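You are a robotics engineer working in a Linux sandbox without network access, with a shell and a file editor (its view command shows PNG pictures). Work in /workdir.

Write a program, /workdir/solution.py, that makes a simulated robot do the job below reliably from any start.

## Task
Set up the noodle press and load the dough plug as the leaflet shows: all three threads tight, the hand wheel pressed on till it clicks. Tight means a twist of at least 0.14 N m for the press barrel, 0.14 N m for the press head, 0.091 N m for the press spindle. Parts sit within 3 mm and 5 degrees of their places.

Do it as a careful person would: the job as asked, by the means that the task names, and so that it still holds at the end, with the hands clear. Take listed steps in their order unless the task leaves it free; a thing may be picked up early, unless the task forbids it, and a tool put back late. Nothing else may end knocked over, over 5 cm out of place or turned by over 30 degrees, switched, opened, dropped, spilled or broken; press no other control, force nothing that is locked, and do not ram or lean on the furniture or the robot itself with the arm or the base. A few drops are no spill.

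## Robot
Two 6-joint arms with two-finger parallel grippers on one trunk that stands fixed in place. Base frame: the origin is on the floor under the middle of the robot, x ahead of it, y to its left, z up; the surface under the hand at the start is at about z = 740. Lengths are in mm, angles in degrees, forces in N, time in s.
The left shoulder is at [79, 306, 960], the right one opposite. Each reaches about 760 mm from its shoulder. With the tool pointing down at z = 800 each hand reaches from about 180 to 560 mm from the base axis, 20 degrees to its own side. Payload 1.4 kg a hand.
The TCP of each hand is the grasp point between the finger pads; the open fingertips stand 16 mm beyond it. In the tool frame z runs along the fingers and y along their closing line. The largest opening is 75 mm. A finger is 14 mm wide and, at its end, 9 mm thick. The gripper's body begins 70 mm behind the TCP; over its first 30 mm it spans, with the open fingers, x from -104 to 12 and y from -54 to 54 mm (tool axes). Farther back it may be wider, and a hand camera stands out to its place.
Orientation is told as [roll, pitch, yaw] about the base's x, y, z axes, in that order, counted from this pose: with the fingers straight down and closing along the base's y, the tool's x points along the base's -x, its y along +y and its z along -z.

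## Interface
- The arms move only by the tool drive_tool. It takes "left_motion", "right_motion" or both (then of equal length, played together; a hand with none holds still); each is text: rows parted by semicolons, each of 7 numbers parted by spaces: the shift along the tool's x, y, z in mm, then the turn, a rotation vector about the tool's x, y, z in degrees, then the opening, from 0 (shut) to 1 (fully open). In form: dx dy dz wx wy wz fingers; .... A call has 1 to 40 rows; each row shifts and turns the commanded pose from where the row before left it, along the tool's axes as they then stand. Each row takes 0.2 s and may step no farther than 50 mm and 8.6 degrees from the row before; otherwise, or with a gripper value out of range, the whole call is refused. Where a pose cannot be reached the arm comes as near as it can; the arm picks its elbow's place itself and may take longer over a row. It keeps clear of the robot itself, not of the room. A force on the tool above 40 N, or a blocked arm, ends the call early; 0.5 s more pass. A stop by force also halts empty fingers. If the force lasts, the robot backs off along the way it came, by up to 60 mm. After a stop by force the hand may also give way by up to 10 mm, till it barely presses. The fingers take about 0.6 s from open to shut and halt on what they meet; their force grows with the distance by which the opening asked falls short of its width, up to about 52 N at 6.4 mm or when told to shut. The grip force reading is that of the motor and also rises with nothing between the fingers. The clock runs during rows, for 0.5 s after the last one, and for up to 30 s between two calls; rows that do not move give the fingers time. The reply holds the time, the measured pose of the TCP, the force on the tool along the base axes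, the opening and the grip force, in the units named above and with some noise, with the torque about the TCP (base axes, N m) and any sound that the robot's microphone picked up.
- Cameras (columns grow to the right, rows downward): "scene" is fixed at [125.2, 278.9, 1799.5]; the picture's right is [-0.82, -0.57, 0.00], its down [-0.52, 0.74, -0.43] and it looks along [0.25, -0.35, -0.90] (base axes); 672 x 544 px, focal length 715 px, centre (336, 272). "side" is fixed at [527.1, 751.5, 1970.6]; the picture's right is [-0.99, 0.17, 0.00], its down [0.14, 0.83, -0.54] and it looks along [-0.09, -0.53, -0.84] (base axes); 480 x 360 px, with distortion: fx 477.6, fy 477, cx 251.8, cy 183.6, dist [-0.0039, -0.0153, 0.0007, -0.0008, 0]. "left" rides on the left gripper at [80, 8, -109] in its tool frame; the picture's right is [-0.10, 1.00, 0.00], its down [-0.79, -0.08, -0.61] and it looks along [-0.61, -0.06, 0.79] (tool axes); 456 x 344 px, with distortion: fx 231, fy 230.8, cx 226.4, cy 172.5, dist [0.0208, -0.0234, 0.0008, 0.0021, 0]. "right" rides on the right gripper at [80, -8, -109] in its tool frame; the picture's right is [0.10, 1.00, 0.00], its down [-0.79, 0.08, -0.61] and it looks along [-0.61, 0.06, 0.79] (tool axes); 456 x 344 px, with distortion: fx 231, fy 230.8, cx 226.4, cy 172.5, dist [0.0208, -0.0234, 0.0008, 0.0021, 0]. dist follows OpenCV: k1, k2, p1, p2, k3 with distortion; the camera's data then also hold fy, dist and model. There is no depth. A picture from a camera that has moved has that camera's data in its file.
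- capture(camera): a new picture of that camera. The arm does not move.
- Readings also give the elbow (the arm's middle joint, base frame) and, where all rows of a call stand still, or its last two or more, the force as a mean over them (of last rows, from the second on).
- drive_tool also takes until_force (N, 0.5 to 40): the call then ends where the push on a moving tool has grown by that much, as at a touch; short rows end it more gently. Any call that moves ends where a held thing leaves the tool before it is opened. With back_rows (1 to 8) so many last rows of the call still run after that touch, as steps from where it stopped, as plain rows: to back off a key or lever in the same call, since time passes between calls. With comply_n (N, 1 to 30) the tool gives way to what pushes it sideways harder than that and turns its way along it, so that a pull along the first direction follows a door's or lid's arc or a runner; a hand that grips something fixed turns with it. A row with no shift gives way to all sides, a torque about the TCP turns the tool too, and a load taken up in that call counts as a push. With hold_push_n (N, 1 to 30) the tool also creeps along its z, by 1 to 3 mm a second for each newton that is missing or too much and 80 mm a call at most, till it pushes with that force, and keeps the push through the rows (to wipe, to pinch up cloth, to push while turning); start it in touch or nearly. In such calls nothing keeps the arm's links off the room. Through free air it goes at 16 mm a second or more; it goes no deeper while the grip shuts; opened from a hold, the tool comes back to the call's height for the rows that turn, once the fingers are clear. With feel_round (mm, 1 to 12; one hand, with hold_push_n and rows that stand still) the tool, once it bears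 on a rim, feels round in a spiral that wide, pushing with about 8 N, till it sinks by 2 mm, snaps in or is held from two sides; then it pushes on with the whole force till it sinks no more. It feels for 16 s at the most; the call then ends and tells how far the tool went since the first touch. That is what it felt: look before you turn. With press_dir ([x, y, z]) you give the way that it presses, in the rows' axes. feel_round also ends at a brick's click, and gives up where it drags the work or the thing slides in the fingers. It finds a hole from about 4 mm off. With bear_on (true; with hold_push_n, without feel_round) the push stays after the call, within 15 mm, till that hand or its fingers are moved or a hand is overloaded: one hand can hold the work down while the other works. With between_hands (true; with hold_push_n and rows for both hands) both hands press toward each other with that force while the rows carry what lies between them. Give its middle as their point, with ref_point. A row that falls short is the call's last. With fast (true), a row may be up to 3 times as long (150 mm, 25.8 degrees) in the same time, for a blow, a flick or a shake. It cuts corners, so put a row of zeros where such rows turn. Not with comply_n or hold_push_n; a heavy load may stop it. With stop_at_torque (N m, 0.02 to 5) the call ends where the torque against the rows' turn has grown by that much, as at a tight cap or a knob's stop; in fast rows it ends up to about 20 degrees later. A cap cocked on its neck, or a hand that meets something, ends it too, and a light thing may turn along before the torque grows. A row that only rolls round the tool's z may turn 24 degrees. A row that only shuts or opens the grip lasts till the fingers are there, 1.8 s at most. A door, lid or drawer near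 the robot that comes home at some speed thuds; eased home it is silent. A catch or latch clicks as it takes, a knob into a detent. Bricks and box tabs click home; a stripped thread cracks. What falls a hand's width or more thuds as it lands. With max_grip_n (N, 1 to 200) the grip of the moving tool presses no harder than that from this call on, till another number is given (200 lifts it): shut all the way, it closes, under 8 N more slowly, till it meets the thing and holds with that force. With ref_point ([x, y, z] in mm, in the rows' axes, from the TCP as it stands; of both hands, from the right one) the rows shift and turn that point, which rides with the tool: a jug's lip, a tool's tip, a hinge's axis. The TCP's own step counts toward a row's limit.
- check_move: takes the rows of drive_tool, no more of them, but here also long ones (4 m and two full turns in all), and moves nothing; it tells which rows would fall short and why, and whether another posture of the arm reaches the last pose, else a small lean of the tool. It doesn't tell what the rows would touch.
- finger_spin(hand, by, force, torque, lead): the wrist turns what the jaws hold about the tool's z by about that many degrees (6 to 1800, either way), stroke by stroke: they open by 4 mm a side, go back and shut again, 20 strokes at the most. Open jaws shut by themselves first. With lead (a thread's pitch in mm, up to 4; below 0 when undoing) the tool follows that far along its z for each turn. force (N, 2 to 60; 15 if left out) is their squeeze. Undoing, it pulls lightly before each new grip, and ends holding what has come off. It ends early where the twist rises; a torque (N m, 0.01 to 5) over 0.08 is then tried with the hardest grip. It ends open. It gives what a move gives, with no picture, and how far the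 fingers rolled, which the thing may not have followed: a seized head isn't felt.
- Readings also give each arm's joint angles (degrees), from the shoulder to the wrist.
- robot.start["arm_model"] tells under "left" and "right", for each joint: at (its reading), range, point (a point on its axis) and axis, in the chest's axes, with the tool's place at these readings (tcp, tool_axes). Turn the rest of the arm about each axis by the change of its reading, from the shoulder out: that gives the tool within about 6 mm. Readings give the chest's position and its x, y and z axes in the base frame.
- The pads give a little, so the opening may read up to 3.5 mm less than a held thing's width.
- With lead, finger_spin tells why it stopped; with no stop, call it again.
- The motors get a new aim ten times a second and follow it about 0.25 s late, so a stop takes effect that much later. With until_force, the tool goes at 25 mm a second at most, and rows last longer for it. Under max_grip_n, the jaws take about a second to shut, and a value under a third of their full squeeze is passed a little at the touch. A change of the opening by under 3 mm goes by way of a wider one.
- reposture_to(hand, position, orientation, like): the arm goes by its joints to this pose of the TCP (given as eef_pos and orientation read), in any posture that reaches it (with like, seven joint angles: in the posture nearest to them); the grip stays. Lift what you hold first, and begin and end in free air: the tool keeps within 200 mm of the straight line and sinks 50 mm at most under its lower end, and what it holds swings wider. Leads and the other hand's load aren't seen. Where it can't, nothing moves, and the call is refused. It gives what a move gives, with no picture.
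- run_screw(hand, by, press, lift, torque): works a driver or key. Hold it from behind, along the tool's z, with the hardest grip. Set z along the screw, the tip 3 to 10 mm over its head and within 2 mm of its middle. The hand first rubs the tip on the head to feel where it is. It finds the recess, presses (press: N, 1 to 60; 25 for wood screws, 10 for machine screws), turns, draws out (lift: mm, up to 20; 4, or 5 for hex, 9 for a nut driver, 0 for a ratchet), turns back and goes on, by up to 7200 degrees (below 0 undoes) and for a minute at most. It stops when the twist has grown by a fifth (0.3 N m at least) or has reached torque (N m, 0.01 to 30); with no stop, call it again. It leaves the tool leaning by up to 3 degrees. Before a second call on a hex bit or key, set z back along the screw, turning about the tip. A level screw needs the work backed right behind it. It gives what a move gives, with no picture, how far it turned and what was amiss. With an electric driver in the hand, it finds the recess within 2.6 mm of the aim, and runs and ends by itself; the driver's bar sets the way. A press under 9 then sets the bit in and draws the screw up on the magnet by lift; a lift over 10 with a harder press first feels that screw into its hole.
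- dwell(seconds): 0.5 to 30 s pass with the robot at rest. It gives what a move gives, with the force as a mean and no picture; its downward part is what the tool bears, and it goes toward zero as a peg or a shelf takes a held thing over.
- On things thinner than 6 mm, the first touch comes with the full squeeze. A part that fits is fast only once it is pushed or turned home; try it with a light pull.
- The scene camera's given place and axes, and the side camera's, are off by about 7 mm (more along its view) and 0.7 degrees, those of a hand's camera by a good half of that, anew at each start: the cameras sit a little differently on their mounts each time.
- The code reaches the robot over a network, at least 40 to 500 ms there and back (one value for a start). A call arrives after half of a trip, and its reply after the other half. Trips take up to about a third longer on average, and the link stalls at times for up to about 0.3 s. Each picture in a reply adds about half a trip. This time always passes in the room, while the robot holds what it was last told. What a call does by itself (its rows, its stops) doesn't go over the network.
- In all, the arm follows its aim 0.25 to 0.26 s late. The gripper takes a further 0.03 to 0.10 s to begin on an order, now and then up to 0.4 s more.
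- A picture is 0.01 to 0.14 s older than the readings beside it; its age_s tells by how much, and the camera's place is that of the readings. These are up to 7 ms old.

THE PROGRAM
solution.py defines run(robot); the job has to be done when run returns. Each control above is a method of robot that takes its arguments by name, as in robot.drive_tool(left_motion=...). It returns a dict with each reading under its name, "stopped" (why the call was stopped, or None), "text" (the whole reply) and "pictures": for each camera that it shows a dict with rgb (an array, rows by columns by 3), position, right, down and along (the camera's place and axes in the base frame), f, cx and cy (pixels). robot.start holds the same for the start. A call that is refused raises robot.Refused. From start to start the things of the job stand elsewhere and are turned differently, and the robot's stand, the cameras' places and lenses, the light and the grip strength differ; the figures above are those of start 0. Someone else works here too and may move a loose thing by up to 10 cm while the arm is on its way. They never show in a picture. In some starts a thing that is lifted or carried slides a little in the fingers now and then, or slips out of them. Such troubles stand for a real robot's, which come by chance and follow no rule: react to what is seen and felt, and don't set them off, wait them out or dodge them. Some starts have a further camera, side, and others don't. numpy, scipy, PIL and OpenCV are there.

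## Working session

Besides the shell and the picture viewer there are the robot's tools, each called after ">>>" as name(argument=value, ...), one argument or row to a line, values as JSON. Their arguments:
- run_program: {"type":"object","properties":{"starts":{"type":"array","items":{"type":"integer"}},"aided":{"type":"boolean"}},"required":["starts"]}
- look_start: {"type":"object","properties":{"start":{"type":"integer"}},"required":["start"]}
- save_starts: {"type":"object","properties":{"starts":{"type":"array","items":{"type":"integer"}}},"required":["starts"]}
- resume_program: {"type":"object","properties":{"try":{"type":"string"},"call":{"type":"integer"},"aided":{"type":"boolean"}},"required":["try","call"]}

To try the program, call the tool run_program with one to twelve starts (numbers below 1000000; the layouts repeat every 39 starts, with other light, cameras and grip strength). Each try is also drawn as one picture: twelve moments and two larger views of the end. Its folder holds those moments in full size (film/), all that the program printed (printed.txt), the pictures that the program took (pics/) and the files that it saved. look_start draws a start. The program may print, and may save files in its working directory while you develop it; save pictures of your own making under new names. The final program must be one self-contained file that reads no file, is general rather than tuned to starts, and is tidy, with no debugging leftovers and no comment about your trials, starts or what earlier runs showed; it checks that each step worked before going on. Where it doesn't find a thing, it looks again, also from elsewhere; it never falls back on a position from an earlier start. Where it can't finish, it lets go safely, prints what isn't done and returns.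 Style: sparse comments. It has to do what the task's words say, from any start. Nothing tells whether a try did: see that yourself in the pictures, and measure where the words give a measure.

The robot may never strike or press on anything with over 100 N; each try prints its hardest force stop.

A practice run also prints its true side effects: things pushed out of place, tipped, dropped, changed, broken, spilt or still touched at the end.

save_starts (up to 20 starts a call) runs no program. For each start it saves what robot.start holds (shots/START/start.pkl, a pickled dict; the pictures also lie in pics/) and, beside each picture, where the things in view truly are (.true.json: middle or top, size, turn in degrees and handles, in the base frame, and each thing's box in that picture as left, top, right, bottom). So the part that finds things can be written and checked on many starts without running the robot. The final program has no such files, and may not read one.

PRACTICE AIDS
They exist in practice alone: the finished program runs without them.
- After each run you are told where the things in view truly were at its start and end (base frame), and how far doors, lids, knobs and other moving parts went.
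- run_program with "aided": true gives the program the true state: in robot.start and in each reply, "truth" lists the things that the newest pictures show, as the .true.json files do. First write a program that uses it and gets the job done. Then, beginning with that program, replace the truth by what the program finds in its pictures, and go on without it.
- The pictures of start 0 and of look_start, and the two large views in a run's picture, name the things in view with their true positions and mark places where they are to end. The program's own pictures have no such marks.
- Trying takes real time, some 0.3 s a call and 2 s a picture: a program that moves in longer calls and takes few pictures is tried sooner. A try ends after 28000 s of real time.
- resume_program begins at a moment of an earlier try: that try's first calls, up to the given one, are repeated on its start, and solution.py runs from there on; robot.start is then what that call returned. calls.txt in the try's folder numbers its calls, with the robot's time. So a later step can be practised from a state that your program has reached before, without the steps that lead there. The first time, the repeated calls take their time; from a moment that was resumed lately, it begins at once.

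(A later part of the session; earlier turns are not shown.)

>>> run_program(
  starts=[212,213,214,215,216,217,218,219,220,221,222,223],
)

```text
start 212: the program ran to its end; ended at 1097 s after 521 calls; force stops 0; side effects: none; picture: runs/048_start212/film.png
truly, at the start (base frame, mm): press foot middle [328.0, -32.0, 756.0], turned -85.0 degrees; noodle dish middle [390.0, 176.0, 754.0], turned -1.0 degrees; press leg middle [528.0, 347.0, 790.0], turned -86.0 degrees; press leg middle [531.0, 297.0, 790.0], turned -86.0 degrees; press leg middle [534.0, 247.0, 790.0], turned -86.0 degrees; press cradle middle [348.0, 389.0, 748.0], turned 42.0 degrees; noodle die middle [360.0, -243.0, 749.0], turned -17.0 degrees; dough plug middle [439.0, -503.0, 760.0], turned 91.0 degrees; piston middle [449.0, -345.0, 755.0], turned -143.0 degrees; press barrel middle [447.0, -204.0, 778.0], turned 78.0 degrees; press head middle [512.0, -111.0, 757.0], turned 175.0 degrees; press spindle middle [528.0, 10.0, 767.0], turned -13.0 degrees; hand wheel middle [555.0, -323.0, 753.0], turned -112.0 degrees; dough saucer middle [314.0, -380.0, 747.0], turned -90.0 degrees; chilli paste pot middle [294.0, 555.0, 753.0], turned -90.0 degrees; pot cap middle [384.0, 555.0, 745.0], turned -90.0 degrees
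truly, at the end (base frame, mm): press foot middle [328.0, -32.0, 756.0], turned -85.0 degrees; noodle dish middle [326.0, -33.0, 768.0], turned -27.0 degrees; press leg middle [289.0, 21.0, 799.0], turned -150.0 degrees; press leg middle [300.0, -93.0, 799.0], turned -160.0 degrees; press leg middle [393.0, -26.0, 798.0], turned -141.0 degrees; press cradle middle [344.0, -31.0, 837.0], turned -85.0 degrees; noodle die middle [327.0, -33.0, 846.0], turned 69.0 degrees; dough plug middle [325.0, -34.0, 875.0], turned 151.0 degrees; piston middle [327.0, -33.0, 910.0], turned -104.0 degrees; press barrel middle [328.0, -32.0, 876.0], turned 114.0 degrees; press head middle [328.0, -32.0, 923.0], turned -127.0 degrees; press spindle middle [328.0, -32.0, 954.0], turned 41.0 degrees; hand wheel middle [328.0, -32.0, 984.0], turned -53.0 degrees; dough saucer middle [314.0, -380.0, 747.0], turned -90.0 degrees; chilli paste pot middle [294.0, 555.0, 753.0], turned -90.0 degrees; pot cap middle [384.0, 555.0, 745.0], turned -90.0 degrees

start 213: the program ran to its end; ended at 1564 s after 695 calls; force stops 0; side effects: none; picture: runs/048_start213/film.png
truly, at the start (base frame, mm): press foot middle [523.0, 21.0, 756.0], turned -92.0 degrees; noodle dish middle [488.0, 183.0, 754.0], turned 107.0 degrees; press leg middle [639.0, 301.0, 790.0], turned -106.0 degrees; press leg middle [626.0, 253.0, 790.0], turned -106.0 degrees; press leg middle [612.0, 205.0, 790.0], turned -106.0 degrees; press cradle middle [463.0, 337.0, 748.0], turned 163.0 degrees; noodle die middle [364.0, -122.0, 749.0], turned 7.0 degrees; dough plug middle [678.0, -347.0, 760.0], turned 113.0 degrees; piston middle [380.0, -224.0, 755.0], turned 106.0 degrees; press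 barrel middle [520.0, -172.0, 778.0], turned -173.0 degrees; press head middle [464.0, -254.0, 757.0], turned -79.0 degrees; press spindle middle [619.0, 405.0, 767.0], turned 143.0 degrees; hand wheel middle [582.0, -305.0, 753.0], turned 99.0 degrees; chilli paste pot middle [394.0, 555.0, 753.0], turned -90.0 degrees; dough saucer middle [414.0, -380.0, 747.0], turned -90.0 degrees; pot cap middle [484.0, 555.0, 745.0], turned -90.0 degrees
truly, at the end (base frame, mm): press foot middle [523.0, 21.0, 756.0], turned -92.0 degrees; noodle dish middle [524.0, 20.0, 768.0], turned 84.0 degrees; press leg middle [491.0, 79.0, 798.0], turned -134.0 degrees; press leg middle [488.0, -35.0, 798.0], turned -144.0 degrees; press leg middle [589.0, 20.0, 799.0], turned -131.0 degrees; press cradle middle [514.0, 7.0, 837.0], turned 148.0 degrees; noodle die middle [523.0, 21.0, 846.0], turned 35.0 degrees; dough plug middle [525.0, 22.0, 875.0], turned 146.0 degrees; piston middle [523.0, 21.0, 910.0], turned 140.0 degrees; press barrel middle [523.0, 21.0, 876.0], turned -109.0 degrees; press head middle [523.0, 21.0, 923.0], turned -22.0 degrees; press spindle middle [523.0, 22.0, 954.0], turned 126.0 degrees; hand wheel middle [522.0, 22.0, 984.0], turned 123.0 degrees; dough saucer middle [414.0, -380.0, 747.0], turned -90.0 degrees; chilli paste pot middle [394.0, 555.0, 753.0], turned -90.0 degrees; pot cap middle [484.0, 555.0, 745.0], turned -90.0 degrees
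Trying again, as the right arm stopped in row 9 (right hand): the held thing left the tool; the commanded pose is now the measured one.

start 214: the program ran to its end; ended at 1381 s after 555 calls; force stops 0; side effects: none; picture: runs/048_start214/film.png
truly, at the start (base frame, mm): press foot middle [322.0, -137.0, 756.0], turned -92.0 degrees; noodle dish middle [275.0, 30.0, 754.0], turned -21.0 degrees; press leg middle [457.0, 208.0, 790.0], turned -91.0 degrees; press leg middle [456.0, 158.0, 790.0], turned -91.0 degrees; press leg middle [455.0, 108.0, 790.0], turned -91.0 degrees; press cradle middle [317.0, 238.0, 748.0], turned -86.0 degrees; noodle die middle [247.0, -298.0, 749.0], turned -150.0 degrees; dough plug middle [216.0, -381.0, 760.0], turned 160.0 degrees; piston middle [458.0, -138.0, 755.0], turned 57.0 degrees; press barrel middle [470.0, -50.0, 778.0], turned 163.0 degrees; press head middle [413.0, -409.0, 757.0], turned -116.0 degrees; press spindle middle [215.0, 159.0, 767.0], turned 150.0 degrees; hand wheel middle [482.0, -228.0, 753.0], turned 77.0 degrees; chilli paste pot middle [244.0, 455.0, 753.0], turned -90.0 degrees; pot cap middle [334.0, 455.0, 745.0], turned -90.0 degrees; thumb nut middle [439.0, 460.0, 748.0], turned -90.0 degrees
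truly, at the end (base frame, mm): press foot middle [322.0, -137.0, 756.0], turned -92.0 degrees; noodle dish middle [322.0, -135.0, 768.0], turned 39.0 degrees; press leg middle [291.0, -78.0, 798.0], turned -148.0 degrees; press leg middle [288.0, -193.0, 798.0], turned -154.0 degrees; press leg middle [388.0, -138.0, 799.0], turned -146.0 degrees; press cradle middle [339.0, -137.0, 837.0], turned -92.0 degrees; noodle die middle [322.0, -136.0, 846.0], turned -83.0 degrees; dough plug middle [323.0, -134.0, 875.0], turned -113.0 degrees; piston middle [322.0, -136.0, 910.0], turned 57.0 degrees; press barrel middle [322.0, -136.0, 876.0], turned 170.0 degrees; press head middle [322.0, -136.0, 923.0], turned 174.0 degrees; press spindle middle [322.0, -136.0, 954.0], turned 85.0 degrees; hand wheel middle [322.0, -136.0, 984.0], turned 123.0 degrees; chilli paste pot middle [244.0, 455.0, 753.0], turned -90.0 degrees; dough saucer middle [264.0, -480.0, 747.0], turned -90.0 degrees; steamed leaf parcel middle [239.0, 583.0, 753.0], turned -93.0 degrees

start 215: the program ran to its end; ended at 1265 s after 582 calls; force stops 0; side effects: none; picture: runs/048_start215/film.png
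truly, at the start (base frame, mm): press foot middle [360.0, -71.0, 756.0], turned -98.0 degrees; noodle dish middle [380.0, 132.0, 754.0], turned 26.0 degrees; press leg middle [503.0, 237.0, 790.0], turned -93.0 degrees; press leg middle [500.0, 187.0, 790.0], turned -93.0 degrees; press leg middle [498.0, 137.0, 790.0], turned -93.0 degrees; press cradle middle [356.0, 283.0, 748.0], turned -89.0 degrees; noodle die middle [500.0, 6.0, 749.0], turned 83.0 degrees; dough plug middle [426.0, -390.0, 760.0], turned 76.0 degrees; piston middle [420.0, -301.0, 755.0], turned -15.0 degrees; press barrel middle [324.0, -233.0, 778.0], turned 37.0 degrees; press head middle [322.0, -327.0, 757.0], turned -19.0 degrees; press spindle middle [572.0, 230.0, 767.0], turned -81.0 degrees; hand wheel middle [473.0, -223.0, 753.0], turned 112.0 degrees; chilli paste pot middle [294.0, 505.0, 753.0], turned -90.0 degrees; pot cap middle [384.0, 505.0, 745.0], turned -90.0 degrees; steamed leaf parcel middle [289.0, 633.0, 753.0], turned -93.0 degrees
truly, at the end (base frame, mm): press foot middle [360.0, -71.0, 756.0], turned -98.0 degrees; noodle dish middle [358.0, -70.0, 768.0], turned -2.0 degrees; press leg middle [335.0, -9.0, 799.0], turned -137.0 degrees; press leg middle [319.0, -122.0, 798.0], turned -139.0 degrees; press leg middle [426.0, -79.0, 798.0], turned -128.0 degrees; press cradle middle [376.0, -72.0, 837.0], turned -99.0 degrees; noodle die middle [360.0, -70.0, 846.0], turned 66.0 degrees; dough plug middle [360.0, -68.0, 875.0], turned 135.0 degrees; piston middle [361.0, -70.0, 910.0], turned 18.0 degrees; press barrel middle [360.0, -70.0, 876.0], turned 58.0 degrees; press head middle [360.0, -70.0, 923.0], turned -78.0 degrees; press spindle middle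 [360.0, -70.0, 954.0], turned -92.0 degrees; hand wheel middle [360.0, -70.0, 984.0], turned 132.0 degrees; dough saucer middle [314.0, -430.0, 747.0], turned -90.0 degrees; chilli paste pot middle [294.0, 505.0, 753.0], turned -90.0 degrees; pot cap middle [384.0, 505.0, 745.0], turned -90.0 degrees

start 216: the program ran to its end; ended at 1426 s after 575 calls; force stops 0; side effects: none; picture: runs/048_start216/film.png
truly, at the start (base frame, mm): press foot middle [392.0, -105.0, 756.0], turned -3.0 degrees; noodle dish middle [385.0, 81.0, 754.0], turned 9.0 degrees; press leg middle [570.0, 263.0, 790.0], turned -97.0 degrees; press leg middle [564.0, 213.0, 790.0], turned -97.0 degrees; press leg middle [558.0, 163.0, 790.0], turned -97.0 degrees; press cradle middle [403.0, 308.0, 748.0], turned 42.0 degrees; noodle die middle [348.0, -365.0, 749.0], turned -63.0 degrees; dough plug middle [284.0, -489.0, 760.0], turned 95.0 degrees; piston middle [599.0, -439.0, 755.0], turned 89.0 degrees; press barrel middle [534.0, -46.0, 778.0], turned -112.0 degrees; press head middle [520.0, -375.0, 757.0], turned 167.0 degrees; press spindle middle [541.0, 27.0, 767.0], turned -47.0 degrees; hand wheel middle [462.0, -260.0, 753.0], turned -109.0 degrees; chilli paste pot middle [344.0, 455.0, 753.0], turned -90.0 degrees; pot cap middle [434.0, 455.0, 745.0], turned -90.0 degrees; dough saucer middle [364.0, -480.0, 747.0], turned -90.0 degrees
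truly, at the end (base frame, mm): press foot middle [392.0, -105.0, 756.0], turned -3.0 degrees; noodle dish middle [393.0, -104.0, 768.0], turned -66.0 degrees; press leg middle [395.0, -39.0, 798.0], turned -133.0 degrees; press leg middle [334.0, -136.0, 798.0], turned -151.0 degrees; press leg middle [448.0, -140.0, 798.0], turned -130.0 degrees; press cradle middle [393.0, -89.0, 837.0], turned -3.0 degrees; noodle die middle [392.0, -105.0, 846.0], turned -16.0 degrees; dough plug middle [391.0, -105.0, 875.0], turned 128.0 degrees; piston middle [392.0, -106.0, 910.0], turned 132.0 degrees; press barrel middle [392.0, -105.0, 876.0], turned -96.0 degrees; press head middle [392.0, -105.0, 923.0], turned -100.0 degrees; press spindle middle [392.0, -105.0, 954.0], turned 35.0 degrees; hand wheel middle [392.0, -105.0, 984.0], turned -60.0 degrees; chilli paste pot middle [344.0, 455.0, 753.0], turned -90.0 degrees; dough saucer middle [364.0, -480.0, 747.0], turned -90.0 degrees; pot cap middle [434.0, 455.0, 745.0], turned -90.0 degrees

start 217: the program ran to its end; ended at 1333 s after 518 calls; force stops 0; side effects: none; picture: runs/048_start217/film.png
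truly, at the start (base frame, mm): press foot middle [272.0, -82.0, 756.0], turned -80.0 degrees; noodle dish middle [538.0, 249.0, 754.0], turned 70.0 degrees; press leg middle [386.0, 297.0, 790.0], turned -86.0 degrees; press leg middle [390.0, 247.0, 790.0], turned -86.0 degrees; press leg middle [394.0, 198.0, 790.0], turned -86.0 degrees; press cradle middle [239.0, 267.0, 748.0], turned 8.0 degrees; noodle die middle [443.0, -37.0, 749.0], turned 53.0 degrees; dough plug middle [306.0, -343.0, 760.0], turned 2.0 degrees; piston middle [176.0, -251.0, 755.0], turned 91.0 degrees; press barrel middle [424.0, -134.0, 778.0], turned 80.0 degrees; press head middle [433.0, -394.0, 757.0], turned -89.0 degrees; press spindle middle [399.0, 69.0, 767.0], turned 122.0 degrees; hand wheel middle [393.0, -291.0, 753.0], turned -81.0 degrees; pot cap middle [284.0, 505.0, 745.0], turned -90.0 degrees; chilli paste pot middle [194.0, 505.0, 753.0], turned -90.0 degrees; thumb nut middle [389.0, 510.0, 748.0], turned -90.0 degrees
truly, at the end (base frame, mm): press foot middle [272.0, -82.0, 756.0], turned -81.0 degrees; noodle dish middle [272.0, -80.0, 768.0], turned 8.0 degrees; press leg middle [230.0, -32.0, 799.0], turned -131.0 degrees; press leg middle [337.0, -71.0, 798.0], turned -134.0 degrees; press leg middle [250.0, -145.0, 798.0], turned -153.0 degrees; press cradle middle [262.0, -70.0, 837.0], turned 40.0 degrees; noodle die middle [272.0, -82.0, 846.0], turned 51.0 degrees; dough plug middle [274.0, -83.0, 875.0], turned 58.0 degrees; piston middle [272.0, -82.0, 910.0], turned 58.0 degrees; press barrel middle [272.0, -83.0, 876.0], turned 129.0 degrees; press head middle [272.0, -83.0, 923.0], turned -140.0 degrees; press spindle middle [272.0, -83.0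, 954.0], turned 151.0 degrees; hand wheel middle [272.0, -83.0, 984.0], turned -44.0 degrees; dough saucer middle [214.0, -430.0, 747.0], turned -90.0 degrees; chilli paste pot middle [194.0, 505.0, 753.0], turned -90.0 degrees; pot cap middle [284.0, 505.0, 745.0], turned -90.0 degrees

start 218: the program ran to its end; ended at 1521 s after 654 calls; force stops 0; side effects: none; picture: runs/048_start218/film.png
truly, at the start (base frame, mm): press foot middle [270.0, -3.0, 756.0], turned -90.0 degrees; noodle dish middle [291.0, 196.0, 754.0], turned 168.0 degrees; press leg middle [420.0, 250.0, 790.0], turned -83.0 degrees; press leg middle [426.0, 201.0, 790.0], turned -83.0 degrees; press leg middle [432.0, 151.0, 790.0], turned -83.0 degrees; press cradle middle [304.0, 412.0, 748.0], turned 132.0 degrees; noodle die middle [452.0, -177.0, 749.0], turned 48.0 degrees; dough plug middle [381.0, -358.0, 760.0], turned 145.0 degrees; piston middle [212.0, -269.0, 755.0], turned 139.0 degrees; press barrel middle [230.0, -185.0, 778.0], turned -117.0 degrees; press head middle [325.0, -241.0, 757.0], turned -157.0 degrees; press spindle middle [519.0, 302.0, 767.0], turned -165.0 degrees; hand wheel middle [470.0, -29.0, 753.0], turned 174.0 degrees; pin rack middle [429.0, 176.0, 753.0], turned -83.0 degrees; dough saucer middle [264.0, -380.0, 747.0], turned -90.0 degrees; leaflet middle [629.0, 25.0, 873.0], turned -88.0 degrees
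truly, at the end (base frame, mm): press foot middle [270.0, -3.0, 756.0], turned -90.0 degrees; noodle dish middle [270.0, -2.0, 768.0], turned 161.0 degrees; press leg middle [237.0, 54.0, 798.0], turned -135.0 degrees; press leg middle [237.0, -61.0, 798.0], turned -95.0 degrees; press leg middle [336.0, -3.0, 799.0], turned -86.0 degrees; press cradle middle [262.0, 11.0, 837.0], turned 30.0 degrees; noodle die middle [270.0, -3.0, 846.0], turned 87.0 degrees; dough plug middle [271.0, -2.0, 875.0], turned -147.0 degrees; press barrel middle [270.0, -3.0, 876.0], turned -76.0 degrees; press head middle [270.0, -3.0, 923.0], turned -108.0 degrees; press spindle middle [270.0, -3.0, 954.0], turned -178.0 degrees; hand wheel middle [270.0, -3.0, 984.0], turned 152.0 degrees; dough saucer middle [264.0, -380.0, 747.0], turned -90.0 degrees; chilli paste pot middle [244.0, 555.0, 753.0], turned -90.0 degrees; pot cap middle [334.0, 555.0, 745.0], turned -90.0 degrees; thumb nut middle [439.0, 560.0, 748.0], turned -90.0 degrees

start 219: the program ran to its end; ended at 1227 s after 573 calls; force stops 0; side effects: none; picture: runs/048_start219/film.png
truly, at the start (base frame, mm): press foot middle [423.0, -133.0, 756.0], turned -84.0 degrees; noodle dish middle [397.0, 43.0, 754.0], turned -51.0 degrees; press leg middle [554.0, 225.0, 790.0], turned -90.0 degrees; press leg middle [554.0, 175.0, 790.0], turned -90.0 degrees; press leg middle [554.0, 125.0, 790.0], turned -90.0 degrees; press cradle middle [418.0, 210.0, 748.0], turned 159.0 degrees; noodle die middle [536.0, -308.0, 749.0], turned 0.0 degrees; dough plug middle [305.0, -441.0, 760.0], turned 63.0 degrees; piston middle [333.0, -340.0, 755.0], turned -65.0 degrees; press barrel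 middle [430.0, -308.0, 778.0], turned 5.0 degrees; press head middle [577.0, -382.0, 757.0], turned -96.0 degrees; press spindle middle [576.0, -52.0, 767.0], turned -139.0 degrees; hand wheel middle [480.0, -401.0, 753.0], turned -91.0 degrees; chilli paste pot middle [344.0, 455.0, 753.0], turned -90.0 degrees; pot cap middle [434.0, 455.0, 745.0], turned -90.0 degrees; dough saucer middle [364.0, -480.0, 747.0], turned -90.0 degrees
truly, at the end (base frame, mm): press foot middle [423.0, -133.0, 756.0], turned -84.0 degrees; noodle dish middle [422.0, -132.0, 768.0], turned -4.0 degrees; press leg middle [385.0, -79.0, 799.0], turned -140.0 degrees; press leg middle [397.0, -193.0, 798.0], turned -151.0 degrees; press leg middle [489.0, -125.0, 799.0], turned -130.0 degrees; press cradle middle [417.0, -148.0, 837.0], turned 156.0 degrees; noodle die middle [424.0, -132.0, 846.0], turned 57.0 degrees; dough plug middle [422.0, -133.0, 875.0], turned 121.0 degrees; piston middle [423.0, -132.0, 910.0], turned -36.0 degrees; press barrel middle [424.0, -132.0, 876.0], turned 51.0 degrees; press head middle [424.0, -133.0, 923.0], turned -12.0 degrees; press spindle middle [424.0, -133.0, 954.0], turned -69.0 degrees; hand wheel middle [424.0, -133.0, 984.0], turned -64.0 degrees; chilli paste pot middle [344.0, 455.0, 753.0], turned -90.0 degrees; dough saucer middle [364.0, -480.0, 747.0], turned -90.0 degrees; pot cap middle [434.0, 455.0, 745.0], turned -90.0 degrees

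start 220: the program ran to its end; ended at 2567 s after 985 calls; force stops 0; side effects: none; picture: runs/048_start220/film.png
truly, at the start (base frame, mm): press foot middle [394.0, -226.0, 756.0], turned 78.0 degrees; noodle dish middle [389.0, -25.0, 754.0], turned 163.0 degrees; press leg middle [549.0, 143.0, 790.0], turned -85.0 degrees; press leg middle [553.0, 93.0, 790.0], turned -85.0 degrees; press leg middle [557.0, 43.0, 790.0], turned -85.0 degrees; press cradle middle [391.0, 167.0, 748.0], turned 78.0 degrees; noodle die middle [336.0, -433.0, 749.0], turned -153.0 degrees; dough plug middle [417.0, -612.0, 760.0], turned 137.0 degrees; piston middle [553.0, -405.0, 755.0], turned -171.0 degrees; press barrel middle [466.0, -395.0, 778.0], turned 142.0 degrees; press head middle [579.0, -488.0, 757.0], turned 67.0 degrees; press spindle middle [752.0, 139.0, 767.0], turned -99.0 degrees; hand wheel middle [550.0, -263.0, 753.0], turned -157.0 degrees; chilli paste pot middle [344.0, 405.0, 753.0], turned -90.0 degrees; pot cap middle [434.0, 405.0, 745.0], turned -90.0 degrees; steamed leaf parcel middle [339.0, 533.0, 753.0], turned -93.0 degrees
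truly, at the end (base frame, mm): press foot middle [394.0, -226.0, 756.0], turned 78.0 degrees; noodle dish middle [394.0, -228.0, 768.0], turned 92.0 degrees; press leg middle [329.0, -213.0, 798.0], turned -154.0 degrees; press leg middle [438.0, -177.0, 798.0], turned -124.0 degrees; press leg middle [415.0, -289.0, 799.0], turned -104.0 degrees; press cradle middle [378.0, -223.0, 837.0], turned 78.0 degrees; noodle die middle [395.0, -226.0, 846.0], turned -93.0 degrees; dough plug middle [395.0, -227.0, 875.0], turned 150.0 degrees; piston middle [394.0, -226.0, 910.0], turned -138.0 degrees; press barrel middle [394.0, -226.0, 876.0], turned 170.0 degrees; press head middle [394.0, -226.0, 923.0], turned 113.0 degrees; press spindle middle [402.0, -252.0, 780.0], turned -145.0 degrees; hand wheel middle [550.0, -263.0, 753.0], turned -157.0 degrees; chilli paste pot middle [344.0, 405.0, 753.0], turned -90.0 degrees; steamed leaf parcel middle [339.0, 533.0, 753.0], turned -93.0 degrees; pot cap middle [434.0, 405.0, 745.0], turned -90.0 degrees
Trying again, as the right arm stopped in row 9 (right hand): the held thing left the tool; the commanded pose is now the measured one.
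Trying again, as the spindle was missed while it was turned.
Trying again, as the spindle could not be reached.
Trying again, as the spindle could not be reached.
Trying again, as the spindle could not be reached.
Trying again, as the spindle could not be reached.
Trying again, as the spindle could not be reached.
Stopped, as the spindle could not be fitted. Not fitted: spindle, wheel.

start 221: the program ran to its end; ended at 1377 s after 566 calls; force stops 0; side effects: none; picture: runs/048_start221/film.png
truly, at the start (base frame, mm): press foot middle [284.0, -39.0, 756.0], turned -92.0 degrees; noodle dish middle [315.0, 148.0, 754.0], turned 85.0 degrees; press leg middle [461.0, 327.0, 790.0], turned -102.0 degrees; press leg middle [450.0, 279.0, 790.0], turned -102.0 degrees; press leg middle [440.0, 230.0, 790.0], turned -102.0 degrees; press cradle middle [283.0, 334.0, 748.0], turned -159.0 degrees; noodle die middle [223.0, -213.0, 749.0], turned 139.0 degrees; dough plug middle [278.0, -543.0, 760.0], turned -80.0 degrees; piston middle [194.0, -323.0, 755.0], turned 153.0 degrees; press barrel middle [313.0, -255.0, 778.0], turned -47.0 degrees; press head middle [517.0, -385.0, 757.0], turned -14.0 degrees; press spindle middle [421.0, -19.0, 767.0], turned -49.0 degrees; hand wheel middle [380.0, -385.0, 753.0], turned 59.0 degrees; chilli paste pot middle [244.0, 505.0, 753.0], turned -90.0 degrees; pot cap middle [334.0, 505.0, 745.0], turned -90.0 degrees; dough saucer middle [264.0, -430.0, 747.0], turned -90.0 degrees
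truly, at the end (base frame, mm): press foot middle [284.0, -39.0, 756.0], turned -92.0 degrees; noodle dish middle [283.0, -41.0, 768.0], turned 93.0 degrees; press leg middle [253.0, 19.0, 798.0], turned -157.0 degrees; press leg middle [249.0, -95.0, 798.0], turned -179.0 degrees; press leg middle [350.0, -41.0, 798.0], turned -162.0 degrees; press cradle middle [275.0, -53.0, 837.0], turned 148.0 degrees; noodle die middle [284.0, -38.0, 846.0], turned 167.0 degrees; dough plug middle [282.0, -38.0, 875.0], turned -38.0 degrees; piston middle [283.0, -38.0, 910.0], turned -79.0 degrees; press barrel middle [283.0, -39.0, 875.0], turned -9.0 degrees; press head middle [283.0, -39.0, 923.0], turned 55.0 degrees; press spindle middle [283.0, -39.0, 954.0], turned 8.0 degrees; hand wheel middle [283.0, -39.0, 984.0], turned 143.0 degrees; dough saucer middle [264.0, -430.0, 747.0], turned -90.0 degrees; chilli paste pot middle [244.0, 505.0, 753.0], turned -90.0 degrees; pot cap middle [334.0, 505.0, 745.0], turned -90.0 degrees

start 222: the program ran to its end; ended at 1258 s after 573 calls; force stops 0; side effects: none; picture: runs/048_start222/film.png
truly, at the start (base frame, mm): press foot middle [294.0, -118.0, 756.0], turned -105.0 degrees; noodle dish middle [299.0, 65.0, 754.0], turned -107.0 degrees; press leg middle [460.0, 181.0, 790.0], turned -88.0 degrees; press leg middle [461.0, 131.0, 790.0], turned -88.0 degrees; press leg middle [463.0, 81.0, 790.0], turned -88.0 degrees; press cradle middle [267.0, 262.0, 748.0], turned -81.0 degrees; noodle die middle [208.0, -361.0, 749.0], turned -82.0 degrees; dough plug middle [367.0, -410.0, 760.0], turned -49.0 degrees; piston middle [459.0, -90.0, 755.0], turned 102.0 degrees; press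 barrel middle [470.0, -171.0, 778.0], turned 179.0 degrees; press head middle [307.0, -329.0, 757.0], turned -94.0 degrees; press spindle middle [409.0, 304.0, 767.0], turned 105.0 degrees; hand wheel middle [476.0, -258.0, 753.0], turned -162.0 degrees; pot cap middle [334.0, 455.0, 745.0], turned -90.0 degrees; chilli paste pot middle [244.0, 455.0, 753.0], turned -90.0 degrees; thumb nut middle [439.0, 460.0, 748.0], turned -90.0 degrees
truly, at the end (base frame, mm): press foot middle [294.0, -118.0, 756.0], turned -105.0 degrees; noodle dish middle [293.0, -117.0, 768.0], turned -130.0 degrees; press leg middle [277.0, -53.0, 799.0], turned -139.0 degrees; press leg middle [246.0, -164.0, 799.0], turned -167.0 degrees; press leg middle [357.0, -134.0, 798.0], turned -89.0 degrees; press cradle middle [309.0, -121.0, 837.0], turned -106.0 degrees; noodle die middle [293.0, -117.0, 846.0], turned -17.0 degrees; dough plug middle [294.0, -116.0, 875.0], turned -2.0 degrees; piston middle [293.0, -117.0, 910.0], turned 105.0 degrees; press barrel middle [293.0, -117.0, 876.0], turned 172.0 degrees; press head middle [293.0, -117.0, 923.0], turned -52.0 degrees; press spindle middle [293.0, -117.0, 954.0], turned 92.0 degrees; hand wheel middle [293.0, -117.0, 984.0], turned -119.0 degrees; chilli paste pot middle [244.0, 455.0, 753.0], turned -90.0 degrees; dough saucer middle [264.0, -480.0, 747.0], turned -90.0 degrees; pot cap middle [334.0, 455.0, 745.0], turned -90.0 degrees

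start 223: the program ran to its end; ended at 1177 s after 563 calls; force stops 0; side effects: none; picture: runs/048_start223/film.png
truly, at the start (base frame, mm): press foot middle [332.0, -39.0, 756.0], turned -93.0 degrees; noodle dish middle [333.0, 153.0, 754.0], turned 56.0 degrees; press leg middle [517.0, 335.0, 790.0], turned -94.0 degrees; press leg middle [514.0, 285.0, 790.0], turned -94.0 degrees; press leg middle [510.0, 235.0, 790.0], turned -94.0 degrees; press cradle middle [346.0, 415.0, 748.0], turned -174.0 degrees; noodle die middle [277.0, -272.0, 749.0], turned -154.0 degrees; dough plug middle [264.0, -463.0, 760.0], turned 69.0 degrees; piston middle [441.0, -306.0, 755.0], turned -22.0 degrees; press barrel middle [494.0, -115.0, 778.0], turned -55.0 degrees; press head middle [460.0, -389.0, 757.0], turned -88.0 degrees; press spindle middle [491.0, 435.0, 767.0], turned -12.0 degrees; hand wheel middle [481.0, 57.0, 753.0], turned -70.0 degrees; chilli paste pot middle [294.0, 555.0, 753.0], turned -90.0 degrees; pot cap middle [384.0, 555.0, 745.0], turned -90.0 degrees; dough saucer middle [314.0, -380.0, 747.0], turned -90.0 degrees
truly, at the end (base frame, mm): press foot middle [332.0, -39.0, 756.0], turned -93.0 degrees; noodle dish middle [333.0, -38.0, 768.0], turned 25.0 degrees; press leg middle [302.0, 19.0, 798.0], turned -138.0 degrees; press leg middle [296.0, -95.0, 798.0], turned -158.0 degrees; press leg middle [398.0, -43.0, 799.0], turned -134.0 degrees; press cradle middle [323.0, -53.0, 837.0], turned 147.0 degrees; noodle die middle [332.0, -40.0, 846.0], turned -127.0 degrees; dough plug middle [334.0, -40.0, 875.0], turned 81.0 degrees; piston middle [333.0, -39.0, 910.0], turned 18.0 degrees; press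 barrel middle [332.0, -39.0, 876.0], turned -49.0 degrees; press head middle [332.0, -39.0, 923.0], turned -17.0 degrees; press spindle middle [332.0, -39.0, 954.0], turned -41.0 degrees; hand wheel middle [332.0, -39.0, 984.0], turned -85.0 degrees; dough saucer middle [314.0, -380.0, 747.0], turned -90.0 degrees; chilli paste pot middle [294.0, 555.0, 753.0], turned -90.0 degrees; pot cap middle [384.0, 555.0, 745.0], turned -90.0 degrees
```

View /workdir/runs/048_start220/film.png

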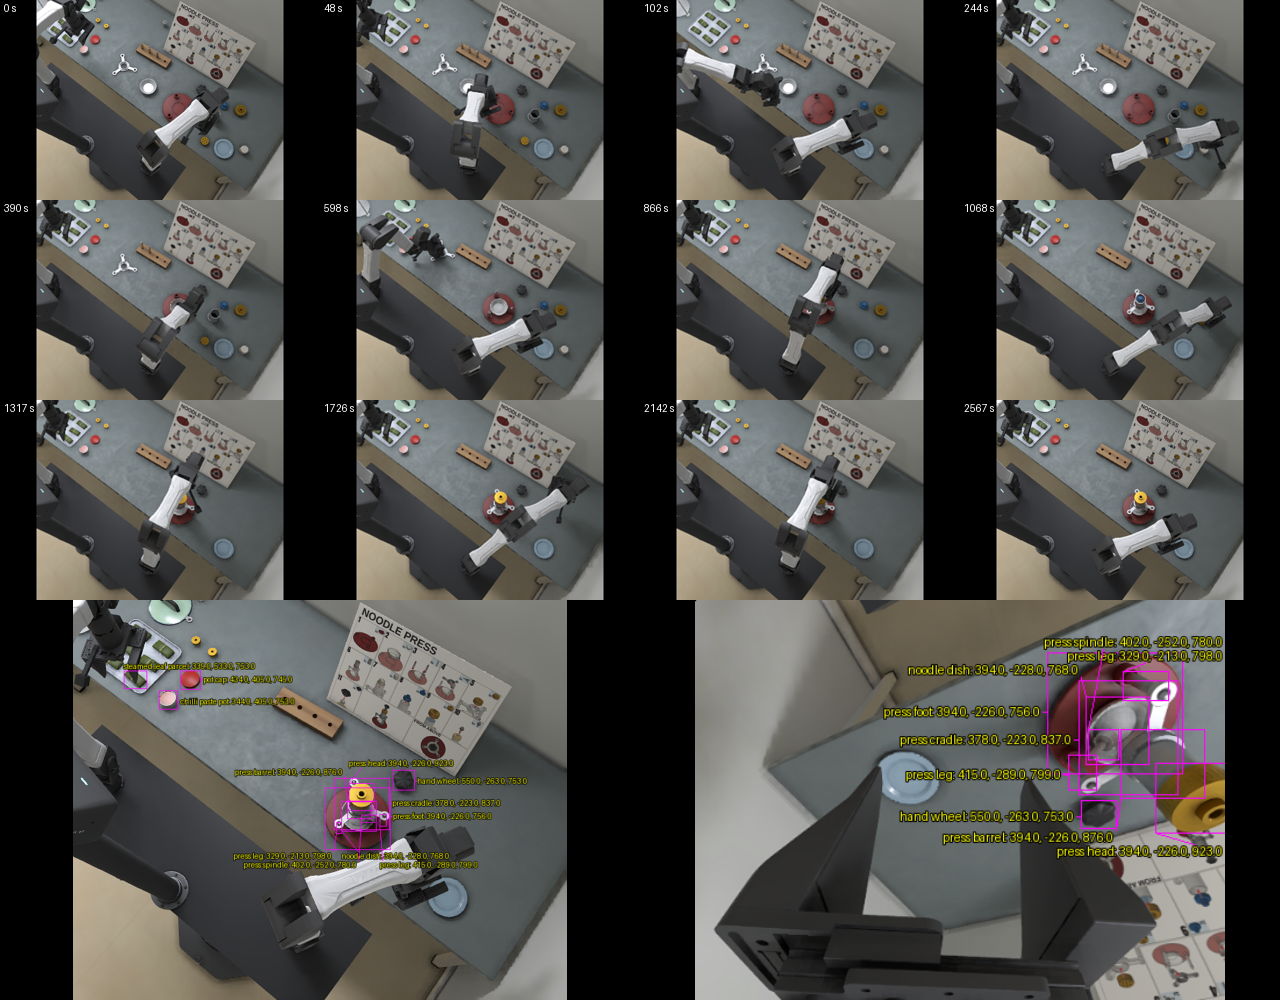

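```bash
cd /workdir && ls runs/048_start220 && cat runs/048_start220/printed.txt && grep -n "left the tool" runs/048_start2*/calls.txt | cut -c1-250; head -5 runs/048_start220/calls.txt | cut -c1-250; cat tmp/uu.py; cat tmp/tr.sh
```

```text
calls.txt
film
film.png
pics
printed.txt
solution.py
Trying again, as the right arm stopped in row 9 (right hand): the held thing left the tool; the commanded pose is now the measured one.
Trying again, as the spindle was missed while it was turned.
Trying again, as the spindle could not be reached.
Trying again, as the spindle could not be reached.
Trying again, as the spindle could not be reached.
Trying again, as the spindle could not be reached.
Trying again, as the spindle could not be reached.
Stopped, as the spindle could not be fitted. Not fitted: spindle, wheel.
1 2.5 s drive_tool
2 4.7 s drive_tool
3 4.8 s capture
4 7.2 s drive_tool
5 7.2 s capture
import sys,glob,os,json,cv2,numpy as np
sys.path[:0]=['/workdir','/workdir/dev']
from replay import sheet
def caps(run):
    C=[int(l.split()[0]) for l in open(run+'/calls.txt') if 'capture' in l]
    F=sorted([f for f in glob.glob(run+'/pics/*.png') if not os.path.basename(f).startswith('000')],key=lambda f:int(os.path.basename(f).split('_')[0]))
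    return dict(zip(C,F[len(F)-len(C):]))
if __name__=='__main__':
    r,ns=sys.argv[1].split(':');run='runs/%s_start%s'%tuple(r.split('_'));M=caps(run);ims=[]
    for n in map(int,ns.split(',')):
        while n not in M: n-=1
        im=(255*(cv2.imread(M[n])/255)**.75).astype(np.uint8);cv2.putText(im,'%s:%d'%(r,n),(5,18),0,.55,(0,255,255),2);ims.append(im)
    sheet(ims,3)
#!/bin/bash
# tr.sh RUN FROM TO : condensed trace
awk -v a=$2 -v b=$3 '$1>=a && $1<=b && $1 ~ /^[0-9]+$/' runs/${1%_*}_start${1#*_}/trace.txt | grep -v "    play [0-9]*  F\|transfer TROUBLE\|put TROUBLE\|  shut \|feel_round r" | awk '{ $2=""; print }' | uniq | cut -c1-${4:-175}
```

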